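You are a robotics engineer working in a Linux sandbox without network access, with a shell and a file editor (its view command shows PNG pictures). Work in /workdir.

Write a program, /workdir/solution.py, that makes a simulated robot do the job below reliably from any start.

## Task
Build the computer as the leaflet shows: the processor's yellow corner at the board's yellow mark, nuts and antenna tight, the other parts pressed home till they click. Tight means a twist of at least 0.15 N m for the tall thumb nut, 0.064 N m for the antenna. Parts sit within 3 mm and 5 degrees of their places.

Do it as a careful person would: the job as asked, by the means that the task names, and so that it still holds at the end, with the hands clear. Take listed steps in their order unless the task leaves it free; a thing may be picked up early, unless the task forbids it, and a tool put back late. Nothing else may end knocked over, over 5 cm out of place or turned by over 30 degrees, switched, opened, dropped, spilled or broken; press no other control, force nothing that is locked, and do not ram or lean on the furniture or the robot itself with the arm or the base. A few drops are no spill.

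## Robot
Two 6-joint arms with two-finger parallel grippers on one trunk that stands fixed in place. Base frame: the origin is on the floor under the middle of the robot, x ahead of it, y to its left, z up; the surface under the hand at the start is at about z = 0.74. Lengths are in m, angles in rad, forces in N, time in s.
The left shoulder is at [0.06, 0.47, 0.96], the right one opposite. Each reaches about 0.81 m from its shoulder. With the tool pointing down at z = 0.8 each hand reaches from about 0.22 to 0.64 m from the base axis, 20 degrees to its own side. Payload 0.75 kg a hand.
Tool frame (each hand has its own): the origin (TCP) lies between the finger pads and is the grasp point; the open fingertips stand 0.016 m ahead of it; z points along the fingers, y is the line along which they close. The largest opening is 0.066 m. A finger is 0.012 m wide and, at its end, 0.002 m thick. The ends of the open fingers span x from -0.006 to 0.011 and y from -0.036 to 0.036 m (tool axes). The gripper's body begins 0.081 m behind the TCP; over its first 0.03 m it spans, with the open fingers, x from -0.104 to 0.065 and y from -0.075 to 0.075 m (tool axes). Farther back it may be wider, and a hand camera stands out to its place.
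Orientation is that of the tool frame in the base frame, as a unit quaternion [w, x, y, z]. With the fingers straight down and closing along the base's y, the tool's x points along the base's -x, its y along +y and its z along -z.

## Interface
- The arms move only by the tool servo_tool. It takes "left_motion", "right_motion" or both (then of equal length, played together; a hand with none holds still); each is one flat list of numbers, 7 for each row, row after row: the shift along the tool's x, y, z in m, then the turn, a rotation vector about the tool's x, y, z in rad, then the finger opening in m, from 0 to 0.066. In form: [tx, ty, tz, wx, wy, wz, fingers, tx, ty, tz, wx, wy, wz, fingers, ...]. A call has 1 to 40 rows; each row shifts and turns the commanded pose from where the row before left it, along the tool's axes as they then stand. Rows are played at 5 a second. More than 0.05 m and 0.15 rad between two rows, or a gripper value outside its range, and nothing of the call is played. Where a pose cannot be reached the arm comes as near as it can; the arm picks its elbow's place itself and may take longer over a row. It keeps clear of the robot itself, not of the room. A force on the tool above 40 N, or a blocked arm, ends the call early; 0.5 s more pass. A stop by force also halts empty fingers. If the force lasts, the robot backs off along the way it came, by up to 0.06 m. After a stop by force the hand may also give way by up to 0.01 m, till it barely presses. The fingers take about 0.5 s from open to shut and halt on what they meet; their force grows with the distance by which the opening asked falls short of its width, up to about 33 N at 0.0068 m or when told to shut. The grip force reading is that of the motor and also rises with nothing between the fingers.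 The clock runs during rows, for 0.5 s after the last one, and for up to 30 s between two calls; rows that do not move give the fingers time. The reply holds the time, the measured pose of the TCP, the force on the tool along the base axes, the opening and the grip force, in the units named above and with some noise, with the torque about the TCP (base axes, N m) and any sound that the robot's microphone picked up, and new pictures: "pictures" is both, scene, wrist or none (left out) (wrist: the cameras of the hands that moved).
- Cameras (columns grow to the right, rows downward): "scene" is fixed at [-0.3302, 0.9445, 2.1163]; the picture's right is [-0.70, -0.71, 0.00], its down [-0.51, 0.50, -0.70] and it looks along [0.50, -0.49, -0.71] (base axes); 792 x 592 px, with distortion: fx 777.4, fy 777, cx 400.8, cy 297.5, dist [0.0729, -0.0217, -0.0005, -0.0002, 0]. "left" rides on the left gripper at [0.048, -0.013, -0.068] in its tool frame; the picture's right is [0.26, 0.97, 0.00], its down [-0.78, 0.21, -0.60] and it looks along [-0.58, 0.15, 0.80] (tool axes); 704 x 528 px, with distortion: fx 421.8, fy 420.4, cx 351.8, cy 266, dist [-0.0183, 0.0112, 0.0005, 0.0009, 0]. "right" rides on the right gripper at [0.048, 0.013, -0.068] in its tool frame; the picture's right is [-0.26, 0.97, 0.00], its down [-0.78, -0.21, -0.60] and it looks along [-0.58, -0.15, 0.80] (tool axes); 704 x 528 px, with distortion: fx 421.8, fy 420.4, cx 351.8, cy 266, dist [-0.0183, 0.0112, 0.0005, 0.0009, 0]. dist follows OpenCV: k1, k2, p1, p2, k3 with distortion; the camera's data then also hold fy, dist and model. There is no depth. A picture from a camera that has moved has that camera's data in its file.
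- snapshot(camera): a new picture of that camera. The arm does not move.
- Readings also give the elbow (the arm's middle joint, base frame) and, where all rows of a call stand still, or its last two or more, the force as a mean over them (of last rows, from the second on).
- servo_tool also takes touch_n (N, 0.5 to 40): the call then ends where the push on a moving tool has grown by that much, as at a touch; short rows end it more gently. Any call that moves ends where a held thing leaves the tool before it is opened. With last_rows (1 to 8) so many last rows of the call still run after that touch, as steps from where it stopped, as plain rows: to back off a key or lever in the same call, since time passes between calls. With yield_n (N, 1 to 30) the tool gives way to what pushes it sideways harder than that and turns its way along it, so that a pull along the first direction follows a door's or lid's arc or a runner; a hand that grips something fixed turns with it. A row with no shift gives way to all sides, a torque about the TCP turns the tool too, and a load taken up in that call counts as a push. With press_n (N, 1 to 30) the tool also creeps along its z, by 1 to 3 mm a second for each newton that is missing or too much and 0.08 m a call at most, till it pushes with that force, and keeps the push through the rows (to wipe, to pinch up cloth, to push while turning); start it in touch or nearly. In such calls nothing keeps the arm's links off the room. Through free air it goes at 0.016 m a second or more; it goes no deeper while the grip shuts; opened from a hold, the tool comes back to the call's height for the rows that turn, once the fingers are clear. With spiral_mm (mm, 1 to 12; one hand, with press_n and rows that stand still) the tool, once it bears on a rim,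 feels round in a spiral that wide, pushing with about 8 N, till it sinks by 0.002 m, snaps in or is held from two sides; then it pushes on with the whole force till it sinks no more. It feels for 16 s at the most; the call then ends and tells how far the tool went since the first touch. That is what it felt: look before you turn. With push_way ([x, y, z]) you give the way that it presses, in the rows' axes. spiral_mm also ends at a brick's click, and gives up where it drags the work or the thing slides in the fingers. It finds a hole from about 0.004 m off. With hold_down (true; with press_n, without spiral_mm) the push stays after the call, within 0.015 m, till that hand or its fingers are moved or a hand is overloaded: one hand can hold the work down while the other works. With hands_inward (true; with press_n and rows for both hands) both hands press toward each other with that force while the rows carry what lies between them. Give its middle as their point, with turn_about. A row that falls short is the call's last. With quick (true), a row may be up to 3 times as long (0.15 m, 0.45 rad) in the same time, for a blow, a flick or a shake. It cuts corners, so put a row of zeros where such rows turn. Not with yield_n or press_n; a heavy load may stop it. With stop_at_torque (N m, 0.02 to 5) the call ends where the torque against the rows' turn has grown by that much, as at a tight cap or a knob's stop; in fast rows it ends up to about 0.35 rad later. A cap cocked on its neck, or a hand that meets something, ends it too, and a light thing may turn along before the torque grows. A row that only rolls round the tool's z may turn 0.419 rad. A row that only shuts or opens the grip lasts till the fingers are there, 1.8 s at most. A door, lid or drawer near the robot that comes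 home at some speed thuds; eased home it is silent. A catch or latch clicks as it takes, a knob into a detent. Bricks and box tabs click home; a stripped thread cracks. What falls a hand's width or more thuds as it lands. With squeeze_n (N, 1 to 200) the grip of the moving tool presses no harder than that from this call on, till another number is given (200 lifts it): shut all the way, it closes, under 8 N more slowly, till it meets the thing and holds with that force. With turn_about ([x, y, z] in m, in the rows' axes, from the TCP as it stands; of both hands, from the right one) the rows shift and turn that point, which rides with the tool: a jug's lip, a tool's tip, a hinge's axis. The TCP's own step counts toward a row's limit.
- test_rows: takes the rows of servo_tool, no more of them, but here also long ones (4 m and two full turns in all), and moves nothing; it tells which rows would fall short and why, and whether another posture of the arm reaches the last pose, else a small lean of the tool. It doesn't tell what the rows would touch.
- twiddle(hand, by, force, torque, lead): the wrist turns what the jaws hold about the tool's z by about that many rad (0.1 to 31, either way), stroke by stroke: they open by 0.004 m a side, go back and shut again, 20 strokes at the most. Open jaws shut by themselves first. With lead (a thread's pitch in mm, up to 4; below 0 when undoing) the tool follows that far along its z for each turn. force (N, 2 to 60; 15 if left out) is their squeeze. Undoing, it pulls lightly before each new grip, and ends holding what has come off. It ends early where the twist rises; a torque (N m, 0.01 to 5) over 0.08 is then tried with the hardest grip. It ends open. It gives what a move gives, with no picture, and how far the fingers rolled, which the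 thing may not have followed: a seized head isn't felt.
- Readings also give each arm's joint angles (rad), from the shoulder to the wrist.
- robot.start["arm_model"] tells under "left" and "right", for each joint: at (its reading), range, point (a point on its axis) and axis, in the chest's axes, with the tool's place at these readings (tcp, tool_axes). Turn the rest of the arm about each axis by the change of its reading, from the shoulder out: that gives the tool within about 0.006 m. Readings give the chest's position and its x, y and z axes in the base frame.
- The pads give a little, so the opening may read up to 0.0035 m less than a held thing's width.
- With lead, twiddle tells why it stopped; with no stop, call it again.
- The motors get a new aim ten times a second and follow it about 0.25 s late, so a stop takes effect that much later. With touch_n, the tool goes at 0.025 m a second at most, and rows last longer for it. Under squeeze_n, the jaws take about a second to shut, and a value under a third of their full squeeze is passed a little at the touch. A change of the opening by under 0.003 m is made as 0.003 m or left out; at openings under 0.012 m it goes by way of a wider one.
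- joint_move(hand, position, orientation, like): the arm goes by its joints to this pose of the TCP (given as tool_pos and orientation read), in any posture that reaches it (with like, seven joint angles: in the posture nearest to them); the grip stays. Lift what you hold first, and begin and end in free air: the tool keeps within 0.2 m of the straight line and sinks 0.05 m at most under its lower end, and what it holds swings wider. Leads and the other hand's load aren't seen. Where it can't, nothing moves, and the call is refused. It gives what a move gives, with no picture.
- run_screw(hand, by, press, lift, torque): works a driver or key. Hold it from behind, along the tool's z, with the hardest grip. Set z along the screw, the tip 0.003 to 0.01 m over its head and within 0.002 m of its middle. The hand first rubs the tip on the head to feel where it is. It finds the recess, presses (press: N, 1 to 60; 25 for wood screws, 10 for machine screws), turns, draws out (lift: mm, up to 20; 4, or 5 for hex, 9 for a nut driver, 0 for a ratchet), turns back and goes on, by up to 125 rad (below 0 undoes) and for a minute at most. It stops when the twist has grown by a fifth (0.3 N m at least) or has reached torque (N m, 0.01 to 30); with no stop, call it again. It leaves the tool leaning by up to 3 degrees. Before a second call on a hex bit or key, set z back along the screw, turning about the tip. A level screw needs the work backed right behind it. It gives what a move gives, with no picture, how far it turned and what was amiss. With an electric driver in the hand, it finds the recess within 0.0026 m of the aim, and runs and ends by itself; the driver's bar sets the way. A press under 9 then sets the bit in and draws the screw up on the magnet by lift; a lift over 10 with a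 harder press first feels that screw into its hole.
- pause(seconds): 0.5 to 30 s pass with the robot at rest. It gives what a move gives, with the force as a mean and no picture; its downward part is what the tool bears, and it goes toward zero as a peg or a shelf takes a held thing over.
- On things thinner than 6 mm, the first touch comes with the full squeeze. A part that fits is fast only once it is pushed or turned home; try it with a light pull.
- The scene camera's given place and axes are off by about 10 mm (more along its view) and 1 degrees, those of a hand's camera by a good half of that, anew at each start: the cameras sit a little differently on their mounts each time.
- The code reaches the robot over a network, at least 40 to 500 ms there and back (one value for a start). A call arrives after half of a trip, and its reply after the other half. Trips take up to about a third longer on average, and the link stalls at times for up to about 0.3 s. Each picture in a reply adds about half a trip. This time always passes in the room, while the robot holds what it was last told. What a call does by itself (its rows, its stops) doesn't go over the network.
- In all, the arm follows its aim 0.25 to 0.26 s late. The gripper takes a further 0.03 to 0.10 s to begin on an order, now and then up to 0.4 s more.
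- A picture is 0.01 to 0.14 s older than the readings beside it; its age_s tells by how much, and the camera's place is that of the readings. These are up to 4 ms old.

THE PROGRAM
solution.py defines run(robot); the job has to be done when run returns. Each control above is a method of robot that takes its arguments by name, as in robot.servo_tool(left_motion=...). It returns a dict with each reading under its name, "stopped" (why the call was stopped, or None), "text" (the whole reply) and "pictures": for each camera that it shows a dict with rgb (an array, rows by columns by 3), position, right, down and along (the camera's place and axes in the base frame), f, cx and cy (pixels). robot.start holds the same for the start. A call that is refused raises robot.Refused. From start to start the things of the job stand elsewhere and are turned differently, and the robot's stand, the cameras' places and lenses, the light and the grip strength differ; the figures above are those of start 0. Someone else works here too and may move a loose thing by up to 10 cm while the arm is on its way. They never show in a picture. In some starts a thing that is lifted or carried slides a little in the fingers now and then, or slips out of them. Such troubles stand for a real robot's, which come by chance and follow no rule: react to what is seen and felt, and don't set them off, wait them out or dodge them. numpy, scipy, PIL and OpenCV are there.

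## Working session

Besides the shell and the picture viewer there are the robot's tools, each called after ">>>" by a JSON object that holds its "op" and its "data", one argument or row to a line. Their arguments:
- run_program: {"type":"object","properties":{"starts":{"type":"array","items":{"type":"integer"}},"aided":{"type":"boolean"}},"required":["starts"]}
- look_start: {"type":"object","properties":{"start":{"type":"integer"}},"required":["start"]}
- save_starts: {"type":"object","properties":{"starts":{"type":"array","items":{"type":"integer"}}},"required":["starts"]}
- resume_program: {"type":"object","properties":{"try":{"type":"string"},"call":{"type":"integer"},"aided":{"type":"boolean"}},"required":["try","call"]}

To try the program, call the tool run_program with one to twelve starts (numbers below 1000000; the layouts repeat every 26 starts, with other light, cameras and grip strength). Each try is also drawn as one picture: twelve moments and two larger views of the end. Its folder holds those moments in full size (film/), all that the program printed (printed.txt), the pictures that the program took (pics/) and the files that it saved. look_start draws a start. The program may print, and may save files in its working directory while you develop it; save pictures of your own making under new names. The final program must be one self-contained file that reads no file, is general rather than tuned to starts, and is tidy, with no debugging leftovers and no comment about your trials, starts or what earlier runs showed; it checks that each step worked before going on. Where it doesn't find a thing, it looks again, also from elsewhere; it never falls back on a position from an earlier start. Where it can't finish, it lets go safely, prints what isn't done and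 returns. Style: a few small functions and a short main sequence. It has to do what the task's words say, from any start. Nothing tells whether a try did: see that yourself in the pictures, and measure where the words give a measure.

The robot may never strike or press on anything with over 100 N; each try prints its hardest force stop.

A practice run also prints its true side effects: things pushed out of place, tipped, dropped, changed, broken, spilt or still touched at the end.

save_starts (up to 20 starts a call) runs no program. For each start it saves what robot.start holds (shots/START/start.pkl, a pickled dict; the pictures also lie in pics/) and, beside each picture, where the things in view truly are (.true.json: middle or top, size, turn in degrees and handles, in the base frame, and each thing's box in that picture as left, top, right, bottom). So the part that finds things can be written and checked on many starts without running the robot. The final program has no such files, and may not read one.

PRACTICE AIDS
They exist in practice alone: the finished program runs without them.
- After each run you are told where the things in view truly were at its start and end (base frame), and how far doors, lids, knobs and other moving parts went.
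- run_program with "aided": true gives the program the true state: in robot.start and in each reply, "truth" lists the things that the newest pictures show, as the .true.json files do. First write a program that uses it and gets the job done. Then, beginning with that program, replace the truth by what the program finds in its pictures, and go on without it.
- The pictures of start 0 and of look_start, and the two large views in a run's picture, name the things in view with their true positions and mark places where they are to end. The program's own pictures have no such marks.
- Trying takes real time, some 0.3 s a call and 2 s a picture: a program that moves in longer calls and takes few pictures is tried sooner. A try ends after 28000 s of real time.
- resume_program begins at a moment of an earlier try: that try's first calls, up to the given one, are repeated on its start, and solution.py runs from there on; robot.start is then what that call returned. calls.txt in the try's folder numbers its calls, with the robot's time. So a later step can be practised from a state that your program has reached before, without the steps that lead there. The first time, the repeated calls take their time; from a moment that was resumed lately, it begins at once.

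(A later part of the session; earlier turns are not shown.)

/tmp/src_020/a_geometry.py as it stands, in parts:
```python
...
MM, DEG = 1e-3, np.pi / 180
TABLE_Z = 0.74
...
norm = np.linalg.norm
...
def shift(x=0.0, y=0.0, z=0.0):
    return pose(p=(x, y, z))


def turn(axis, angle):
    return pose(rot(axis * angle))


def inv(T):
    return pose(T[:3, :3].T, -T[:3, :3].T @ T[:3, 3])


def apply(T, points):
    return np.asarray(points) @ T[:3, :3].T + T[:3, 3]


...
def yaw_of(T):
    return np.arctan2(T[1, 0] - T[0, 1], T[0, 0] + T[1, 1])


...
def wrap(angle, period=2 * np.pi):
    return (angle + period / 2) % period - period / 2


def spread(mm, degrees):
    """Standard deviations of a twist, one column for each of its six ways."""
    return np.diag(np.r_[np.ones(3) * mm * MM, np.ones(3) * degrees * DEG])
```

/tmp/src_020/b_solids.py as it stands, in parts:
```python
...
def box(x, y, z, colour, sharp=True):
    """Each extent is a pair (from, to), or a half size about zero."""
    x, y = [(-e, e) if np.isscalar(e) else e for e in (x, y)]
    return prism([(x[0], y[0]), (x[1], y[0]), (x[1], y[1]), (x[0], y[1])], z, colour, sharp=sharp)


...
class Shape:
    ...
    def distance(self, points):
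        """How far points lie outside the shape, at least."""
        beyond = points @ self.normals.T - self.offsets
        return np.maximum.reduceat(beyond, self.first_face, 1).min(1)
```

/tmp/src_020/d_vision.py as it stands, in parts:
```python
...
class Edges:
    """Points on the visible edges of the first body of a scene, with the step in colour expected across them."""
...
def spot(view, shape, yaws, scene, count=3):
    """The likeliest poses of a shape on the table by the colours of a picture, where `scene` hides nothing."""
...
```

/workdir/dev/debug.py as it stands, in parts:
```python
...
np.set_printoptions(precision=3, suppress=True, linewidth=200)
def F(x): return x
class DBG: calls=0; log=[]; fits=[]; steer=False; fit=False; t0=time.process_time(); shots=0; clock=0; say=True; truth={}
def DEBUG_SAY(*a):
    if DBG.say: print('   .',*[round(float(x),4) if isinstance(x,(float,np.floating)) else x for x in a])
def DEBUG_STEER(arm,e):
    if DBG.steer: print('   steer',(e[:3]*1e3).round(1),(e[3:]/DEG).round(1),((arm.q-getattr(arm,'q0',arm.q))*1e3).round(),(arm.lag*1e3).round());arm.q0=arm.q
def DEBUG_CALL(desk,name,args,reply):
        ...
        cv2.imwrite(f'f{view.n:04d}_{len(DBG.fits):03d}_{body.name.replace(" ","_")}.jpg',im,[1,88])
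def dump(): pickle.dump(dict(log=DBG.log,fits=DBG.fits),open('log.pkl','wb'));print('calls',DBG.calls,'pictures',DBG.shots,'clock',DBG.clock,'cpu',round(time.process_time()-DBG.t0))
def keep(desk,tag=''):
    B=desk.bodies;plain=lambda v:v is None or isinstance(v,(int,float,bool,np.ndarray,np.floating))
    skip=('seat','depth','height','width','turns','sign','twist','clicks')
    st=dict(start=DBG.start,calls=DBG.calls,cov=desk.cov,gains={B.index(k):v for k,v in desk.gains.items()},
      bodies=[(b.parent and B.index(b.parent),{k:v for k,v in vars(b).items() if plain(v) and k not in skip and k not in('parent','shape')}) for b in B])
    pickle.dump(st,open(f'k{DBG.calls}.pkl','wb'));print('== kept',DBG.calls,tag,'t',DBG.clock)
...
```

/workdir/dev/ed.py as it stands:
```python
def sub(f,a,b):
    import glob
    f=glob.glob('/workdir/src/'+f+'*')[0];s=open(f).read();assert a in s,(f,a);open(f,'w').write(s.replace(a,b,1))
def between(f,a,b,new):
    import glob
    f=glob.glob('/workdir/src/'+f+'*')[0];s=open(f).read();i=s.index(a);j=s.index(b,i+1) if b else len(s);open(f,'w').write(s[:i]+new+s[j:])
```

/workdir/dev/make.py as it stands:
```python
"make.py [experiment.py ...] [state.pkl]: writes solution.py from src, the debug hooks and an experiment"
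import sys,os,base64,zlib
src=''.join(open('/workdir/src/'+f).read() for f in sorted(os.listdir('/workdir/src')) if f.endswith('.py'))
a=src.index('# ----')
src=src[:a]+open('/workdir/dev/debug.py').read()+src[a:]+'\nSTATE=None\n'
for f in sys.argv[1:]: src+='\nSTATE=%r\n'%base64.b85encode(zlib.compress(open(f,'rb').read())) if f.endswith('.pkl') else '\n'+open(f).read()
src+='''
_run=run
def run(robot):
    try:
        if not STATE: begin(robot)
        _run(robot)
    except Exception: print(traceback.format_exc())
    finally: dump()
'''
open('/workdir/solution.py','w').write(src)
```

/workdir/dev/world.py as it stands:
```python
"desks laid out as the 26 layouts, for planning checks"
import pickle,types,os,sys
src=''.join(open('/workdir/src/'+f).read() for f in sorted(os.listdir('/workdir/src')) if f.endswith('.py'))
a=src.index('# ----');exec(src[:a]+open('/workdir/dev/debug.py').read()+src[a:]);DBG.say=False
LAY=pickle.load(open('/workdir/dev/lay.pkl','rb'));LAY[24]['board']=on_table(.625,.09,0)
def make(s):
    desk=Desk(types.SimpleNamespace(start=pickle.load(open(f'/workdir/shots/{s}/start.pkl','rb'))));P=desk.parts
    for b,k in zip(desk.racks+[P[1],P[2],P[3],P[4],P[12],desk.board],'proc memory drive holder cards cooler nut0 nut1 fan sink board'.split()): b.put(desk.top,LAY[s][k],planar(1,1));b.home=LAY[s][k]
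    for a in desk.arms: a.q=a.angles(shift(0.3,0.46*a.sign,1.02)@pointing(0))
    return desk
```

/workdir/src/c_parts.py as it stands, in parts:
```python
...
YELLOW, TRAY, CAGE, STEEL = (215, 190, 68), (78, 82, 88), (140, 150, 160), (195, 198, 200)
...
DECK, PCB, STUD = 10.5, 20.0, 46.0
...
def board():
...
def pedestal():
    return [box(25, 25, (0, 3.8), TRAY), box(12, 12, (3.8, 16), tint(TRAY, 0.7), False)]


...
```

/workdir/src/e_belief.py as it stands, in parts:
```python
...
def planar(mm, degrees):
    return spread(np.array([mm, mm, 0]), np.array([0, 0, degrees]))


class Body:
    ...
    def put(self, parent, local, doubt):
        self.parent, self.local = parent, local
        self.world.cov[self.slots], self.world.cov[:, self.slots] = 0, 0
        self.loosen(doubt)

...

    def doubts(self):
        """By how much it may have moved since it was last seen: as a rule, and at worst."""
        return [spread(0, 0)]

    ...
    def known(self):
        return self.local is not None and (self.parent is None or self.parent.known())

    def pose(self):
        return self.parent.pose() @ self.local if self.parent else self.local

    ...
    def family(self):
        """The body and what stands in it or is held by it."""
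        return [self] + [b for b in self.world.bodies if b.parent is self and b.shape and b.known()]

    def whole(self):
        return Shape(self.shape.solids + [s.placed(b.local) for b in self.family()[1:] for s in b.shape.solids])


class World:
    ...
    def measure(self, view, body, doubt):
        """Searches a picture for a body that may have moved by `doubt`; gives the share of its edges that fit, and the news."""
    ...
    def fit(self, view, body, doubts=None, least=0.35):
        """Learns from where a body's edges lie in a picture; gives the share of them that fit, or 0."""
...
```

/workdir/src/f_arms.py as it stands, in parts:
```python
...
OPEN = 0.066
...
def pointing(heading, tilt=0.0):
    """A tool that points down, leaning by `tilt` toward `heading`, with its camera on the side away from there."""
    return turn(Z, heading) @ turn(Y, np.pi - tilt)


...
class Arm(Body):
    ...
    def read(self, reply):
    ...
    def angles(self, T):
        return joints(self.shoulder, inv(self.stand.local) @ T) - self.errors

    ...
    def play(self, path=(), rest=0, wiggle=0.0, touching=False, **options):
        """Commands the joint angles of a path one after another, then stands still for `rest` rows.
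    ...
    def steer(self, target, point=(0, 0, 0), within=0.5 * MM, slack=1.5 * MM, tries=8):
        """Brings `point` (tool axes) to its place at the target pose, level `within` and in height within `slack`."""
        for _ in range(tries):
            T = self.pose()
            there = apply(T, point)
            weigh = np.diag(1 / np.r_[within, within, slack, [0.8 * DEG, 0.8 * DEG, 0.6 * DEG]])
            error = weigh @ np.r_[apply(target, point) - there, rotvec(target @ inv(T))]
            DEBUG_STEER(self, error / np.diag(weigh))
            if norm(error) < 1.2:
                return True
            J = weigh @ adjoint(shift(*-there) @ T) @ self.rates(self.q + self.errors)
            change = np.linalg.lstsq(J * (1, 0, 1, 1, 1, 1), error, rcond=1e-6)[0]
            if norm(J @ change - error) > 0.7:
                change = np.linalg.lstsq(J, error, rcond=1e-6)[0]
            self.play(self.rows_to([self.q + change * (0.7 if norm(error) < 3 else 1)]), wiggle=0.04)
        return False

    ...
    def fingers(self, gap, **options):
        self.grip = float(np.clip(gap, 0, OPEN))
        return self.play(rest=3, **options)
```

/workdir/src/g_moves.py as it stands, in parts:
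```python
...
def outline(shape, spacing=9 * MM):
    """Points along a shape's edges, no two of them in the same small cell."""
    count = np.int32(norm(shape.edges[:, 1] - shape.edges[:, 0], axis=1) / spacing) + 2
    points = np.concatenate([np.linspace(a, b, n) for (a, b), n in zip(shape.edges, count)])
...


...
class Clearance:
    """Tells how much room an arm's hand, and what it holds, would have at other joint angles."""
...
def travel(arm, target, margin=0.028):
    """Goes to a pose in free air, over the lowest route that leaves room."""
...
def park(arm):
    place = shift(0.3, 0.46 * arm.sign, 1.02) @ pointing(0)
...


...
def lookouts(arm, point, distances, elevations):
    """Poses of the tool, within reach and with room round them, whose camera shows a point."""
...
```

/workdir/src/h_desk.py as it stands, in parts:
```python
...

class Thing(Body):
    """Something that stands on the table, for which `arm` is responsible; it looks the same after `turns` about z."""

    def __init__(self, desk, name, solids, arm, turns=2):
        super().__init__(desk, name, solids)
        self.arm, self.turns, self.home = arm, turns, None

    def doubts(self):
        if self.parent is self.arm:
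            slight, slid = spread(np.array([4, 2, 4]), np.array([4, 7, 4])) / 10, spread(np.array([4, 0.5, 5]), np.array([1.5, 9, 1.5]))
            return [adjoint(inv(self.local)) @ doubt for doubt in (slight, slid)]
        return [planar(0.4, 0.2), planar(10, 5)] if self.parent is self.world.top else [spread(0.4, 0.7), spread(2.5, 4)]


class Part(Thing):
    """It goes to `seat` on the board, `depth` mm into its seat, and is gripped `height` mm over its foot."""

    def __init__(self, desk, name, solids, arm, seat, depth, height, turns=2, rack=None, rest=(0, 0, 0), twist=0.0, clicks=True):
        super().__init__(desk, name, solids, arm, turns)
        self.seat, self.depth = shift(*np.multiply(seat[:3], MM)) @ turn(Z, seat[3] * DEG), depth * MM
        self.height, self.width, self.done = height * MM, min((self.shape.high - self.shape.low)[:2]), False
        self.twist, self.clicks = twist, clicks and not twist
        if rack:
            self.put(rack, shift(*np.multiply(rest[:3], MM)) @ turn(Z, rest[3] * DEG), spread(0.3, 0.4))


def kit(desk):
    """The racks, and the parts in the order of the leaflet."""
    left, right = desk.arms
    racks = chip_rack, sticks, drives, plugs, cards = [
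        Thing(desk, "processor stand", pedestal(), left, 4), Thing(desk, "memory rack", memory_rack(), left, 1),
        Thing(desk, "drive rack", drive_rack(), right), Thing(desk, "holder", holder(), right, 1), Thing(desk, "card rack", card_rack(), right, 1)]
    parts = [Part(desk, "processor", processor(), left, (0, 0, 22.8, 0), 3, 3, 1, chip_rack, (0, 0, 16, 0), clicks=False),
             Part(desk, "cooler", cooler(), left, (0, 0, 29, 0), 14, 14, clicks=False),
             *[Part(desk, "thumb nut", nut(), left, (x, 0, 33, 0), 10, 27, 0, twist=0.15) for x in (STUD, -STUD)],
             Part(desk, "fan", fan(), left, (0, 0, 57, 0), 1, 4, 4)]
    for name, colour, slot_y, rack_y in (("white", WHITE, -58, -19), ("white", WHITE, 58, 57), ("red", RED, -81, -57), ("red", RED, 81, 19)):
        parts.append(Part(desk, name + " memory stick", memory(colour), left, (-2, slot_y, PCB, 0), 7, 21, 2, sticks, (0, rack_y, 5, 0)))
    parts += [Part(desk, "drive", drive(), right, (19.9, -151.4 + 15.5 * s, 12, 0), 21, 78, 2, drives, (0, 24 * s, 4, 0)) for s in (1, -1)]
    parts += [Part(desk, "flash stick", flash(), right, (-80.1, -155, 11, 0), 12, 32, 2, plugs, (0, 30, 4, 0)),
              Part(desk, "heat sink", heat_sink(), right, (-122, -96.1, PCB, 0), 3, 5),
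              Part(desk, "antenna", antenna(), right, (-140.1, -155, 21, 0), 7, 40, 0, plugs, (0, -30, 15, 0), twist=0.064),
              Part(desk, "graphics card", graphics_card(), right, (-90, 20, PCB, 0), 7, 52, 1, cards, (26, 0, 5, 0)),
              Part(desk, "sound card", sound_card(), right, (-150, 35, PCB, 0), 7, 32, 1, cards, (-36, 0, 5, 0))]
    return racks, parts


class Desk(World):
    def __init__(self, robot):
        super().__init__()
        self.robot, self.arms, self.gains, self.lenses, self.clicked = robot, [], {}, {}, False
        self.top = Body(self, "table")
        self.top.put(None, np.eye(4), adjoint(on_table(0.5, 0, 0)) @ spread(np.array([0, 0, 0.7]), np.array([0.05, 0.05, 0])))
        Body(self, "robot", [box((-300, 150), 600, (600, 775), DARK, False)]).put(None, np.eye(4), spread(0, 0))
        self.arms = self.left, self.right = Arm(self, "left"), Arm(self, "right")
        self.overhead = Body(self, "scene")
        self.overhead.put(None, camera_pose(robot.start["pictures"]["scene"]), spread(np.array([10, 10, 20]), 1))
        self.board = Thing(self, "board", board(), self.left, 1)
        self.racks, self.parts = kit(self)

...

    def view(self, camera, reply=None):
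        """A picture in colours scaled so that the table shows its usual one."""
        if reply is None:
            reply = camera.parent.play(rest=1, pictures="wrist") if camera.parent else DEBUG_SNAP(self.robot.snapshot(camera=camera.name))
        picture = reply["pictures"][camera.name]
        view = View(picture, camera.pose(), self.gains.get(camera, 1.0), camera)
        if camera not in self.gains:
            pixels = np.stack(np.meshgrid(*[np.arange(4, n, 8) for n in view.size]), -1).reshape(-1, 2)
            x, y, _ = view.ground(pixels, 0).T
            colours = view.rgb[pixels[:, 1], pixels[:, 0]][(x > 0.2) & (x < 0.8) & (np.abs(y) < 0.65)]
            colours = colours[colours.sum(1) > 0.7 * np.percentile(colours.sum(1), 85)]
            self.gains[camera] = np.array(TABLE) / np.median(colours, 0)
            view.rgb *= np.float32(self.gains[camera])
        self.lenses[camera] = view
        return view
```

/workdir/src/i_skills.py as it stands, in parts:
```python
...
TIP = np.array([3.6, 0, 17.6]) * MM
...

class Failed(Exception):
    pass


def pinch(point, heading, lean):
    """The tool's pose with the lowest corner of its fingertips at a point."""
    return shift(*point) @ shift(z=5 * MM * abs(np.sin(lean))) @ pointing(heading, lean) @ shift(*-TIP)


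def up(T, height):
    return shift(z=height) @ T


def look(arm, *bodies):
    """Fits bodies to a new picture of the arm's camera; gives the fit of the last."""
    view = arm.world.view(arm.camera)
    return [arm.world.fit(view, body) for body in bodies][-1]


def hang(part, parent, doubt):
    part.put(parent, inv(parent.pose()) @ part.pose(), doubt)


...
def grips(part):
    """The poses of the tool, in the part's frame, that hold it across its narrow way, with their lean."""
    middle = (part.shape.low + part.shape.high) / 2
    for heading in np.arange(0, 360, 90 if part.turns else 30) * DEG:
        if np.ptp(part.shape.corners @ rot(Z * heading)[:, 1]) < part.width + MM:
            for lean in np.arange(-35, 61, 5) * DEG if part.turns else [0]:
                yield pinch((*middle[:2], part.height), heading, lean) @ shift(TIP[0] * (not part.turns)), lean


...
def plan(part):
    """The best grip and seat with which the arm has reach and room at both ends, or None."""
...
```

```bash
cd /workdir && cat dev/ims.py dev/pics.py dev/refit.py; python3 - <<'EOF'
import cv2,numpy as np
d='/workdir/runs/024_start6/'
ims=[cv2.imread(d+f) for f in ('f0845_001_card_rack.jpg','f0847_005_card_rack.jpg','f0862_009_card_rack.jpg','f0876_025_card_rack.jpg')]
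cv2.imwrite('/workdir/dev/s.png',np.vstack([np.hstack(ims[:2]),np.hstack(ims[2:])]))
EOF
```

```text
"ims.py run n1 n2 ... : tiles the last fit overlay of each call"
import sys,glob,cv2,numpy as np
d=glob.glob(f'/workdir/runs/{int(sys.argv[1]):03d}*')[0];ims=[]
for a in sys.argv[2:]:
    n,*w=a.split(':');f=sorted(glob.glob(f'{d}/f{int(n):04d}_*{w[0] if w else ""}*.jpg'));ims.append(cv2.imread(f[-1]))
c=min(len(ims),2 if len(ims)==4 else 3);H=max(i.shape[0] for i in ims);W=max(i.shape[1] for i in ims);S=np.zeros((H*((len(ims)+c-1)//c),W*c,3),np.uint8)
for k,i in enumerate(ims): S[k//c*H:k//c*H+i.shape[0],k%c*W:k%c*W+i.shape[1]]=i
cv2.imwrite('/workdir/dev/s.png',S if c<3 else cv2.resize(S,None,fx=.85,fy=.85,interpolation=cv2.INTER_AREA))
"pics.py run crop(x0,y0,x1,y1) scale idx... : tiles raw pictures (indices into the sorted list, may be negative)"
import sys,glob,cv2,numpy as np
d=glob.glob(f'/workdir/runs/{int(sys.argv[1]):03d}*')[0];F=sorted(glob.glob(d+'/pics/*.png'),key=lambda f:int(f.split('/')[-1].split('_')[0]));x0,y0,x1,y1=map(int,sys.argv[2].split(','));s=float(sys.argv[3]);ims=[]
for i in sys.argv[4:]:
    im=cv2.resize(np.uint8(255*(cv2.imread(F[int(i)])[y0:y1,x0:x1]/255.)**.65),None,fx=s,fy=s,interpolation=cv2.INTER_CUBIC);cv2.putText(im,F[int(i)].split('/')[-1],(3,15),0,.5,(0,255,0),1);ims.append(im)
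H=max(i.shape[0] for i in ims);W=max(i.shape[1] for i in ims);c=min(len(ims),max(1,1600//W));S=np.zeros((H*((len(ims)+c-1)//c),W*c,3),np.uint8)
for k,i in enumerate(ims): S[k//c*H:k//c*H+i.shape[0],k%c*W:k%c*W+i.shape[1]]=i
cv2.imwrite('/workdir/dev/s.png',S)
"helpers: refit a model on the pictures of runs"
import glob,json
exec(open('/workdir/dev/mpart.py').read())
GAIN={}
def views(run,name,calls=None,cam=None):
    d=glob.glob(f'/workdir/runs/{run:03d}*')[0];D=pickle.load(open(d+'/log.pkl','rb'));out=[]
    for side in ('left','right'):
        if cam and cam!=side: continue
        ls=[l for l in D['log'] if l['args'].get('pictures')=='wrist' and side+'_motion' in l['args']]
        fs=sorted(glob.glob(f'{d}/pics/*_{side}.png'),key=lambda f:int(f.split('/')[-1].split('_')[0]))[-len(ls):] if ls else []
        for l,f in zip(ls,fs):
            fit=[x for x in D['fits'] if x['n']==l['n'] and x['cam']==side]
            mine=[x for x in fit if x['name']==name]
            if not mine or (calls and l['n'] not in calls): continue
            p=json.load(open(f[:-3]+'json'));p['rgb']=cv2.imread(f)[...,::-1]
            ks=glob.glob(d+'/k*.pkl');g=pickle.load(open(ks[0],'rb'))['gains'];g=g[sorted(g)[side=='right']]
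            v=View(p,mine[-1]['T'],g);v.T0=mine[-1]['B'];v.n=l['n'];v.q=mine[-1]['share']
            mount=inv(toolT(l['r'],side))@camT(p)
            v.extra=[(Shape(hand(l['r'][side+'_finger_gap']+.002)),v.T@inv(mount))];v.fits={x['name']:v.T@inv(x['T'])@x['B'] for x in fit};out.append(v)
    return out
```

View /workdir/dev/s.png

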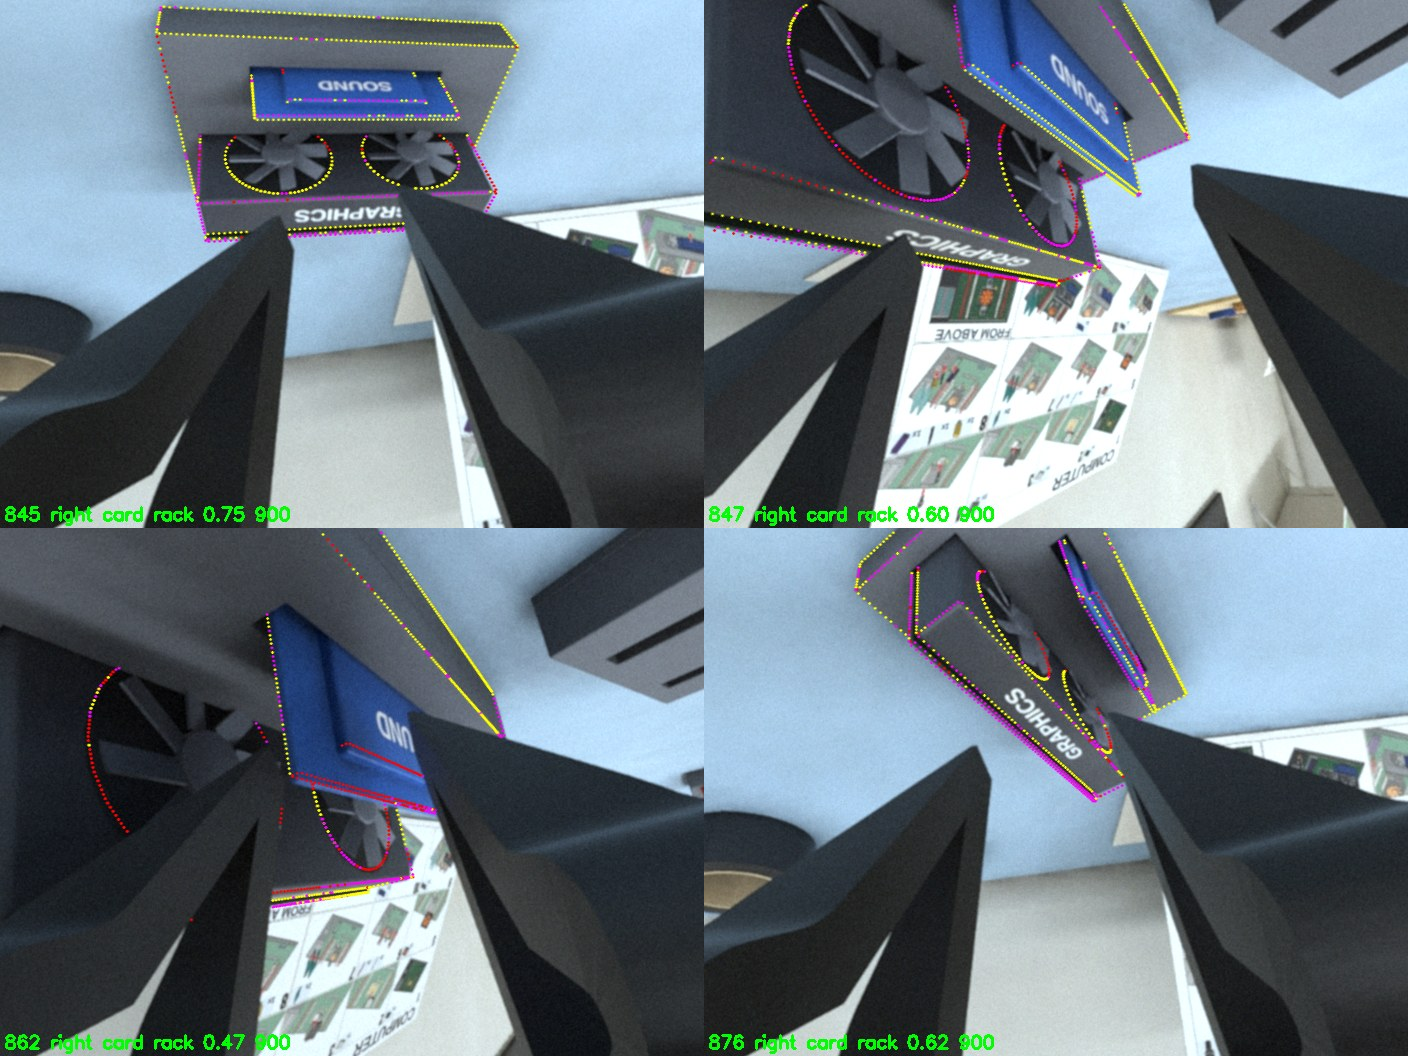

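```bash
cd /workdir && python3 - <<'EOF'
exec(open('/workdir/dev/ed.py').read())
sub('i','for lean in np.arange(-35, 61, 5) * DEG if part.turns else [0]:','for lean in np.arange(-35, 61, 5) * DEG:')
sub('h','(19.9, -151.4 + 15.5 * s, 12, 0), 21, 78','(19.9, -151.4 + 15.5 * s, 10.6, 0), 22.3, 78')
sub('h','(-122, -96.1, PCB, 0), 3, 5)','(-122, -96.1, PCB, 0), 2.6, 5)')
EOF
cat > dev/t.py <<'EOF'
exec(open('/workdir/dev/world.py').read())
def gapto(a,T,b):
    return min(b.shape.distance(apply(inv(b.pose())@T,outline(a.shape))).min(),a.shape.distance(apply(inv(T)@b.pose(),outline(b.shape))).min())
for s in range(26):
    d=make(s);L,R=d.arms;B=d.board;H=B.local;P=d.parts
    for pull in np.arange(0,.3,.01):
        B.local=shift(-pull)@H
        el=[p.arm.angles(up(B.pose()@p.seat,p.height+.04+TIP[2])@pointing(0))[2] for p in (P[2],P[13])]
        if min(el)>.7: break
    out=[]
    tray=Thing(d,'t',[box((-169.4,79.2+pull*1e3),(-181.4,117.2),(0,30),TRAY)],L);tray.put(None,B.local,planar(0,0));d.bodies.remove(tray)
    near={t.name:round(gapto(t,t.pose(),tray)*1e3) for t in d.bodies if t.parent is d.top and t is not B and gapto(t,t.pose(),tray)<.012}
    K=d.racks[3];need=0
    if 'holder' in near:
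        for need in range(0,150,5):
            if gapto(K,shift(0,-need*MM)@K.local,tray)>.01: break
        K.local=shift(0,-need*MM)@K.local
    for p in P:
        r=plan(p)
        if r:
            g,seat=r;ln=np.arccos(-g[2,2])/DEG;out.append('%2.0f'%ln);p.put(B,seat,spread(0,0))
        else: out.append('XX');p.put(B,p.seat,spread(0,0))
    print('%2d'%s,H[:2,3].round(2),'->%.2f'%B.local[0,3],np.round(el,2),*out,near,need or '')
EOF
time python3 dev/t.py
```

```text
 0 [0.63 0.09] ->0.45 [0.73 1.48] 30 40 15  0 15 15  0 15  0 20 15  0 10  0 XX 35 {} 
 1 [0.58 0.14] ->0.49 [0.76 1.07] 25 20 10  5 15 10  0 10  0 40 30 10 15  5 XX 35 {} 
 2 [0.63 0.09] ->0.45 [0.75 1.49] 20 35 15 10 40 15  0 15  0 20 15  0 10  0 XX 30 {'holder': -15} 50
 3 [0.58 0.04] ->0.40 [0.75 1.82] 15 XX 15  5 25 15  5 20  5  5  0  5  0  5 XX 15 {'holder': -15} 45
 4 [0.58 0.09] ->0.45 [0.75 1.48] 35 25 15  5 15 10  0 15  0 20 10  5 10  0 35 25 {} 
 5 [0.58 0.04] ->0.40 [0.77 1.81] 20 20 10  0 20 15  0 20  0  5  0  5  0  0 XX  5 {} 
 6 [0.58 0.04] ->0.40 [0.76 1.82] 25 15 15  0 10 15  5 20  0  5  5  5  0  0 XX 20 {} 
 7 [0.58 0.09] ->0.45 [0.74 1.49] 30 25 15  0 30 10  5 15  5 20 10  0  0  0 XX XX {} 
 8 [0.58 0.14] ->0.49 [0.76 1.07] 35 20 15  5 15 15 10 20  5 35 25 10 20  5 XX XX {'holder': -7} 20
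 9 [0.63 0.09] ->0.45 [0.77 1.48] 35 55 15  0 20 15  5 15  5 20 15  5 10  0 XX XX {} 
10 [0.58 0.14] ->0.49 [0.74 1.1 ] 25 15 10  0 15 15  0 15  5 40 30 10 15  5 50 35 {'holder': -15} 55
11 [0.58 0.04] ->0.40 [0.75 1.82] 15 15 15  0 25 15  0 20  0  5  0  0  5  0 XX 20 {'holder': -8} 20
12 [0.57 0.09] ->0.44 [0.77 1.48] 15 XX 15  5 25 15  5 20  5 15 10  5  5  0 45 30 {} 
13 [0.63 0.04] ->0.40 [0.78 1.81] 30 35 15 10 40 15  0 20  0 10  5  0  0  0 XX 25 {'holder': -15} 50
14 [0.58 0.04] ->0.40 [0.78 1.81] 20 35 10  0 15 15  0 20  0  5  0  5  0  5 XX XX {'holder': -15} 85
15 [0.63 0.04] ->0.40 [0.75 1.82] 25 20 15  5 40 15  5 20  5 15 10  5  0  0 XX XX {'holder': 9} 5
16 [0.58 0.14] ->0.49 [0.76 1.07] 50 25 15  5 25 10  0 15  0 40 30 10 20  5 XX 35 {} 
17 [0.58 0.09] ->0.45 [0.75 1.48] 10 50 15 10 20 15 10 20  5 20 15  0 15  0 XX 25 {'holder': -15} 45
18 [0.63 0.09] ->0.45 [0.77 1.47] 20 30 15 10 30 10  0 15  0 20 15  5  5  0 XX 35 {'holder': -6} 20
19 [0.58 0.14] ->0.49 [0.74 1.09] 15 15 15  0 15 15  0 15  0 40 30 10 20  5 XX 35 {} 
20 [0.58 0.09] ->0.45 [0.74 1.49] 20 45 15 10 40 15  0 20  0 15 10  5  5  0 XX 30 {'holder': -15} 60
21 [0.58 0.09] ->0.45 [0.74 1.48] 25 20 10  0 15 10  0 15  0 20 15  0  5  0 XX 35 {} 
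22 [0.58 0.14] ->0.49 [0.76 1.07] 30 15 10  5 40 15  5 15  5 40 30 10 20  5 XX 35 {'holder': -6} 20
23 [0.63 0.04] ->0.40 [0.75 1.81] 20 20 15  5 35 15  0 20  0 10  5  5  0  5 XX XX {'holder': -15} 65
24 [0.62 0.09] ->0.45 [0.75 1.49] 20 XX 15  5 30 10  0 15  0 20 15  0 10  0 35 25 {'drive rack': -7, 'holder': -15} 95
25 [0.58 0.14] ->0.49 [0.76 1.08] 40 25 15  5 25 10  5 10  5 35 30 10 20  5 XX XX {'holder': 4} 25
real	1m4.156s
user	1m4.179s
sys	0m0.084s
```

```bash
cd /workdir && cat > dev/t2.py <<'EOF'
exec(open('/workdir/dev/world.py').read())
for s in (3,12,24):
    d=make(s);L,R=d.arms;c=d.parts[1];print(s,c.local[:2,3],yaw_of(c.local)/DEG)
    room=Clearance(L,[c],OPEN)
    for off in (0,-.015):
      for h in (0,-90,90,180):
        for lean in (35,45,55,65):
            T=c.pose()@pinch((off*np.cos(h*DEG),off*np.sin(h*DEG),.016),h*DEG,lean*DEG);q=L.angles(T)
            if q[2]>.25: print(off,h,lean,q.round(2),L.angles(up(T,.04))[2].round(2),round(room(q)*1e3))
EOF
python3 dev/t2.py
```

```text
3 [0.77  0.279] 34.00000000000001
-0.015 -90 65 [-0.03  1.43  0.43 -1.24  0.89  1.61] 0.56 -1
12 [0.762 0.348] 35.0
0 0 55 [-0.38  1.45  0.3   0.95  1.   -1.37] 0.43 16
0 0 65 [-0.41  1.41  0.49  1.26  0.95 -1.66] 0.6 11
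0 -90 65 [ 0.06  1.42  0.47 -1.25  0.95  1.66] 0.58 3
-0.015 0 55 [-0.4   1.33  0.54  1.02  0.95 -1.5 ] 0.6 16
-0.015 0 65 [-0.43  1.34  0.63  1.3   0.95 -1.76] 0.71 11
-0.015 -90 55 [ 0.06  1.34  0.52 -1.02  0.96  1.5 ] 0.59 15
-0.015 -90 65 [ 0.09  1.35  0.61 -1.3   0.95  1.75] 0.7 -2
24 [0.777 0.396] 34.00000000000001
0 0 55 [-0.29  1.37  0.45  0.98  0.87 -1.38] 0.53 8
0 0 65 [-0.32  1.35  0.6   1.32  0.83 -1.7 ] 0.68 -3
-0.015 0 45 [-0.28  1.38  0.34  0.71  0.99 -1.14] 0.4 16
-0.015 0 55 [-0.31  1.28  0.63  1.05  0.84 -1.49] 0.68 7
-0.015 0 65 [-0.34  1.29  0.73  1.37  0.84 -1.79] 0.8 -5
```

```bash
cd /workdir && cp -r src /tmp/src_before_survey && git init -q 2>/dev/null; python3 - <<'EOF'
exec(open('/workdir/dev/ed.py').read())
sub('e','if b.parent is self and b.shape and b.known()]','if b.parent is self and b.shape]')
between('h','class Thing(Body)','    def doubts','''class Failed(Exception):
    pass


class Thing(Body):
    """Something on the table that `arm` deals with, gripped `height` mm over its foot; it looks the same `turns` ways round."""

    def __init__(self, desk, name, solids, arm, turns=2, height=5):
        super().__init__(desk, name, solids)
        self.arm, self.turns, self.home = arm, turns, None
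        self.height, self.width = height * MM, min((self.shape.high - self.shape.low)[:2])

    def root(self):
        """The rack or board that it stands in, or else itself."""
        return self.parent if isinstance(self.parent, Thing) else self

''')
between('h','    """It goes to `seat`','        if rack:','''    """It goes to `seat` on the board, `depth` mm into it, where it clicks, lies loose or is screwed on with `twist`."""

    def __init__(self, desk, name, solids, arm, seat, depth, height, turns=2, rack=None, rest=(0, 0, 0), twist=0.0, clicks=True):
        super().__init__(desk, name, solids, arm, turns, height)
        self.seat, self.depth = shift(*np.multiply(seat[:3], MM)) @ turn(Z, seat[3] * DEG), depth * MM
        self.twist, self.clicks, self.done = twist, clicks and not twist, False
''')
sub('h','pedestal(), left, 4)','pedestal(), left, 1)')
between('h','        self.overhead = Body','        self.board =','')
between('h','    def view(self, camera','        picture =','''    def standing(self):
        return [b for b in self.bodies if b.parent is self.top and b.known()]

    def view(self, arm, reply=None):
        """A picture of an arm's camera, in colours scaled so that the table shows its usual one."""
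        camera, reply = arm.camera, reply or arm.play(rest=1, pictures="wrist")
''')
sub('f','tries=8','tries=4')
sub('f','(0.7 if norm(error) < 3 else 1)','(0.6 if norm(error) < 3 else 0.9)')
open('/workdir/src/i_finding.py','w').write('''

# ---------------------------------------------------------------- finding things

def look(arm, *bodies):
    """Fits bodies to a new picture of the arm's camera; gives the fit of the last."""
    view = arm.world.view(arm)
    return [arm.world.fit(view, body) for body in bodies][-1]


def apart(shape, T, other, place):
    """The gap between the footprints of two shapes; below zero where they overlap."""
    gaps = []
    for a, b, between in ((shape, other, inv(T) @ place), (other, shape, inv(place) @ T)):
        corners = apply(between, b.corners)[:, :2]
        gaps += [*(corners.min(0) - a.high[:2]), *(a.low[:2] - corners.max(0))]
    return max(gaps)


def elbow_room(thing, T):
    return min([apart(thing.shape, T, b.shape, b.pose()) for b in thing.world.standing() if b is not thing], default=1.0)


def recognise(view, thing):
    """Searches a whole picture for a thing, by its colours and then by its edges."""
    desk, shape, trials = thing.world, thing.whole(), []
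    view.T = view.camera.pose()
    scene, doubt = desk.scene(), planar(30 if thing is desk.board else 8, 8)
    for score, T in spot(view, shape, np.arange(0, 360 / (thing.turns or 360), 15) * DEG, scene, 4):
        if score > 0.5 and elbow_room(thing, T) > -0.012 and Edges(view, [(shape, T)] + scene).count > 0.7 * Edges(view, [(shape, T)], margin=-300).count:
            thing.put(desk.top, T, doubt)
            trials.append((desk.measure(view, thing, spread(0, 0))[0], score, T))
    DEBUG_SAY("recognise", thing.name, [(round(a, 2), round(float(b), 2), T[:2, 3], round(yaw_of(T) / DEG)) for a, b, T in trials])
    share, score, T = max(trials, key=lambda trial: trial[0] + trial[1], default=(0, 0, None))
    thing.put(desk.top, T, doubt)
    if share < 0.55 or share + score < 1.25 or not desk.fit(view, thing, [spread(0, 0)]):
        thing.local = None
    thing.home = thing.local


def overviews(arm, points):
    """Takes pictures of these places on the table from high up, then again from other angles, and fits what is known."""
    for distance, elevation, skip in ((0.36, 65, 0), (0.3, 55, 3), (0.3, 75, 5)):
        for x, y in points:
            poses = list(lookouts(arm, np.array([x, y, TABLE_Z]), [distance, distance - 0.04], [elevation, elevation - 12]))
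            if poses:
                travel(arm, poses[skip % len(poses)])
                view = arm.world.view(arm)
                for thing in arm.world.standing():
                    arm.world.fit(view, thing, [planar(0.4, 0.2)], 0.55)
                yield view


def find(arm, things, points):
    for thing in things:
        thing.local = None
    for view in overviews(arm, points):
        for thing in things:
            if not thing.known():
                recognise(view, thing)
        if all(thing.known() for thing in things):
            return
    raise Failed("I cannot find the " + ", ".join(thing.name for thing in things if not thing.known()))


def find_again(thing):
    x, y = thing.pose()[:2, 3]
    find(thing.arm, [thing], [(x, y), (x - 0.08, y + 0.05), (x + 0.06, y - 0.05)])


def survey(desk):
    """Learns how the cameras sit from the fingers, what the joints are off by from the board, and where everything stands."""
    for arm in desk.arms:
        desk.fit(desk.view(arm, desk.robot.start), arm)
        park(arm)
        arm.fingers(0.025)
        look(arm, arm)
        arm.fingers(OPEN)
    find(desk.left, [desk.board], [(0.55, 0.08), (0.45, 0.0), (0.65, 0.1)])
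    for arm in desk.arms:
        list(itertools.islice(overviews(arm, [apply(desk.board.pose(), (-0.06, -0.03, 0))[:2]]), 3))
        things = [t for t in desk.racks + desk.parts if t.arm is arm and t.root() is t]
        points = [(0.45, 0.3), (0.68, 0.3), (0.58, 0.48), (0.35, 0.15)]
        find(arm, sorted(things, key=lambda thing: -thing.width), [(x, y * arm.sign) for x, y in points])
        park(arm)
''')
import os;os.rename('/workdir/src/i_skills.py','/workdir/src/j_skills.py')
between('j','class Failed','def pinch','')
between('j','def look(arm','def hang','')
s=open('/workdir/dev/debug.py').read()
s=s.replace("def F(x): return x\n","""def F(x): return x
import builtins
def print(*a):
    with open('say.txt','a') as f: builtins.print(*a,file=f)
def tell(*a): print(*a);builtins.print(*a)
""").replace("print('calls',DBG.calls","tell('calls',DBG.calls")
s+='''def census(desk,truth):
    out=[]
    for p in desk.parts:
        if not p.known(): out.append(p.name[:4]+':?');continue
        c=apply(p.pose(),(p.shape.low+p.shape.high)/2);x=min([x for x in truth if p.name in x['name']] or truth,key=lambda x:norm(c-x['centre']))
        out.append('%.0f/%.0f'%(norm((c-x['centre'])[:2])*1e3,wrap(yaw_of(p.pose())-(x['yaw']+90)*DEG,2*np.pi/(p.turns or 360))/DEG))
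    return ' '.join(out)
'''
open('/workdir/dev/debug.py','w').write(s)
s=open('/workdir/dev/make.py').read().replace("print(traceback.format_exc())","print(traceback.format_exc());tell(traceback.format_exc()[-300:])")
open('/workdir/dev/make.py','w').write(s)
EOF
cat > dev/x12.py <<'EOF'
def run(robot):
    desk=Desk(robot);DBG.fit=True
    try: survey(desk)
    finally:
        keep(desk,'surveyed');tell(census(desk,things(robot.start)));print([(a.errors/DEG).round(1) for a in desk.arms],[(np.sqrt(np.diag(desk.cov)[a.slots])/DEG).round(2) for a in desk.arms])
EOF
python3 - <<'EOF'
exec(open('/workdir/dev/world.py').read())
d=make(6)
for arm in d.arms:
    for distance, elevation, skip in ((0.36, 65, 0), (0.3, 55, 3), (0.3, 75, 5)):
        for x,y in [(0.55,.08*arm.sign),(.57,.11*arm.sign),(0.45, 0.3), (0.68, 0.3), (0.58, 0.48), (0.35, 0.15)]:
            t=time.time();poses = list(lookouts(arm, np.array([x, y*arm.sign, TABLE_Z]), [distance, distance - 0.04], [elevation, elevation - 12]))
            T=poses[skip%len(poses)] if poses else np.eye(4);__builtins__.print(arm.name,distance,x,y,len(poses),T[:3,3],arm.angles(T).round(1),round(time.time()-t,2))
EOF
rm -rf .git
```

```text
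left 0.36 0.55 0.08 40 [0.476 0.145 1.004] [-0.6  0.6  1.  -0.1  1.5  0.1] 0.05
left 0.36 0.57 0.11 41 [0.492 0.171 1.004] [-0.6  0.5  1.  -0.1  1.5  0.1] 0.05
left 0.36 0.45 0.3 55 [0.362 0.344 1.004] [-0.3 -0.1  1.9 -0.1  1.3  0.1] 0.07
left 0.36 0.68 0.3 36 [0.586 0.331 1.004] [-0.2  0.6  0.8 -0.1  1.6  0.1] 0.05
left 0.36 0.58 0.48 53 [0.481 0.483 1.004] [ 0.1  0.2  1.6 -0.1  1.3  0.1] 0.07
left 0.36 0.35 0.15 51 [0.288 0.227 1.004] [-0.8 -0.1  1.9 -0.1  1.3  0.1] 0.06
left 0.3 0.55 0.08 38 [0.443 0.101 0.934] [-0.8  0.5  1.4  0.1  1.  -0.7] 0.05
left 0.3 0.57 0.11 38 [0.462 0.125 0.934] [-0.7  0.5  1.4  0.1  1.  -0.7] 0.05
left 0.3 0.45 0.3 49 [0.341 0.293 0.934] [-0.6 -0.1  2.2  0.2  0.8 -0.8] 0.06
left 0.3 0.68 0.3 38 [0.574 0.277 0.934] [-0.4  0.5  1.3  0.1  1.1 -0.7] 0.05
left 0.3 0.58 0.48 53 [0.484 0.428 0.934] [-0.1  0.1  1.9  0.1  0.9 -0.7] 0.07
left 0.3 0.35 0.15 47 [0.248 0.188 0.934] [-1.1 -0.1  2.2  0.2  0.8 -0.8] 0.06
left 0.3 0.55 0.08 34 [0.536 0.131 0.956] [-0.6  0.6  1.   0.1  1.2  2.4] 0.05
left 0.3 0.57 0.11 34 [0.554 0.16  0.956] [-0.6  0.6  1.1  0.1  1.1  2.4] 0.05
left 0.3 0.45 0.3 55 [0.389 0.316 0.953] [-0.3 -0.2  2.2 -0.3  0.7 -1.6] 0.07
left 0.3 0.68 0.3 28 [0.604 0.326 0.947] [-0.2  0.7  0.9 -0.1  1.4  0.1] 0.04
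left 0.3 0.58 0.48 57 [0.518 0.469 0.953] [ 0.1  0.1  1.8 -0.3  0.8 -1.7] 0.07
left 0.3 0.35 0.15 55 [0.301 0.19  0.953] [-0.8 -0.1  2.2 -0.3  0.7 -1.6] 0.07
right 0.36 0.55 -0.08 20 [ 0.487 -0.023  0.992] [0.7 0.7 0.8 0.4 1.2 1.1] 0.03
right 0.36 0.57 -0.11 10 [0.464 0.051 0.992] [0.9 0.8 0.7 0.1 1.1 1.9] 0.02
right 0.36 0.45 0.3 55 [ 0.362 -0.344  1.001] [ 0.3 -0.1  1.9  0.1  1.3 -0.1] 0.07
right 0.36 0.68 0.3 36 [ 0.586 -0.331  1.001] [ 0.2  0.6  0.8  0.1  1.6 -0.1] 0.05
right 0.36 0.58 0.48 54 [ 0.481 -0.483  1.001] [-0.1  0.2  1.6  0.1  1.3 -0.1] 0.07
right 0.36 0.35 0.15 51 [ 0.288 -0.227  1.001] [ 0.8 -0.1  1.9  0.1  1.3 -0.1] 0.06
right 0.3 0.55 -0.08 23 [0.437 0.02  0.918] [ 0.9  0.6  1.4 -0.1  0.5  2. ] 0.04
right 0.3 0.57 -0.11 17 [0.457 0.049 0.918] [ 0.9  0.7  1.2 -0.1  0.6  1.9] 0.03
right 0.3 0.45 0.3 47 [ 0.39  -0.39   0.931] [ 0.1 -0.   2.1  0.3  1.  -1. ] 0.06
right 0.3 0.68 0.3 25 [ 0.608 -0.381  0.931] [ 0.1  0.6  1.1  0.3  1.3 -0.8] 0.05
right 0.3 0.58 0.48 49 [ 0.488 -0.537  0.931] [-0.3  0.2  1.7  0.3  1.1 -0.9] 0.07
right 0.3 0.35 0.15 41 [ 0.332 -0.257  0.931] [ 0.5 -0.   2.1  0.3  1.  -1. ] 0.06
right 0.3 0.55 -0.08 8 [0.516 0.012 0.903] [ 0.9  1.   0.6 -0.1  1.1 -1.8] 0.02
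right 0.3 0.57 -0.11 2 [0.499 0.063 0.898] [0.9 1.  0.7 0.1 0.9 1.8] 0.01
right 0.3 0.45 0.3 54 [ 0.405 -0.327  0.953] [ 0.5 -0.   2.  -0.3  1.  -1.6] 0.07
right 0.3 0.68 0.3 27 [ 0.604 -0.326  0.944] [ 0.2  0.7  0.9  0.1  1.4 -0.1] 0.04
right 0.3 0.58 0.48 57 [ 0.528 -0.486  0.953] [ 0.1  0.3  1.6 -0.3  1.  -1.7] 0.07
right 0.3 0.35 0.15 54 [ 0.32  -0.193  0.953] [ 0.9 -0.   2.  -0.3  1.  -1.6] 0.07
```

```bash
cd /workdir && python3 dev/make.py dev/x12.py && sed -i "s/^g\['World'\].fit=.*/g['World'].fit=lambda s,v,b,*a,**k: 1.0/" dev/fake.py && rm -f /tmp/w/say.txt; timeout 250 python3 dev/fake.py 6 2>&1 | tail -5; tail -5 /tmp/w/say.txt | cut -c1-200
```

```text
  File "solution.py", line 1124, in find
    raise Failed("I cannot find the " + ", ".join(thing.name for thing in things if not thing.known()))
sol.Failed: I cannot find the board

calls 26 pictures 78 clock 0.0 cpu 8
  File "solution.py", line 1124, in find
    raise Failed("I cannot find the " + ", ".join(thing.name for thing in things if not thing.known()))
sol.Failed: I cannot find the board

calls 26 pictures 78 clock 0.0 cpu 8
```

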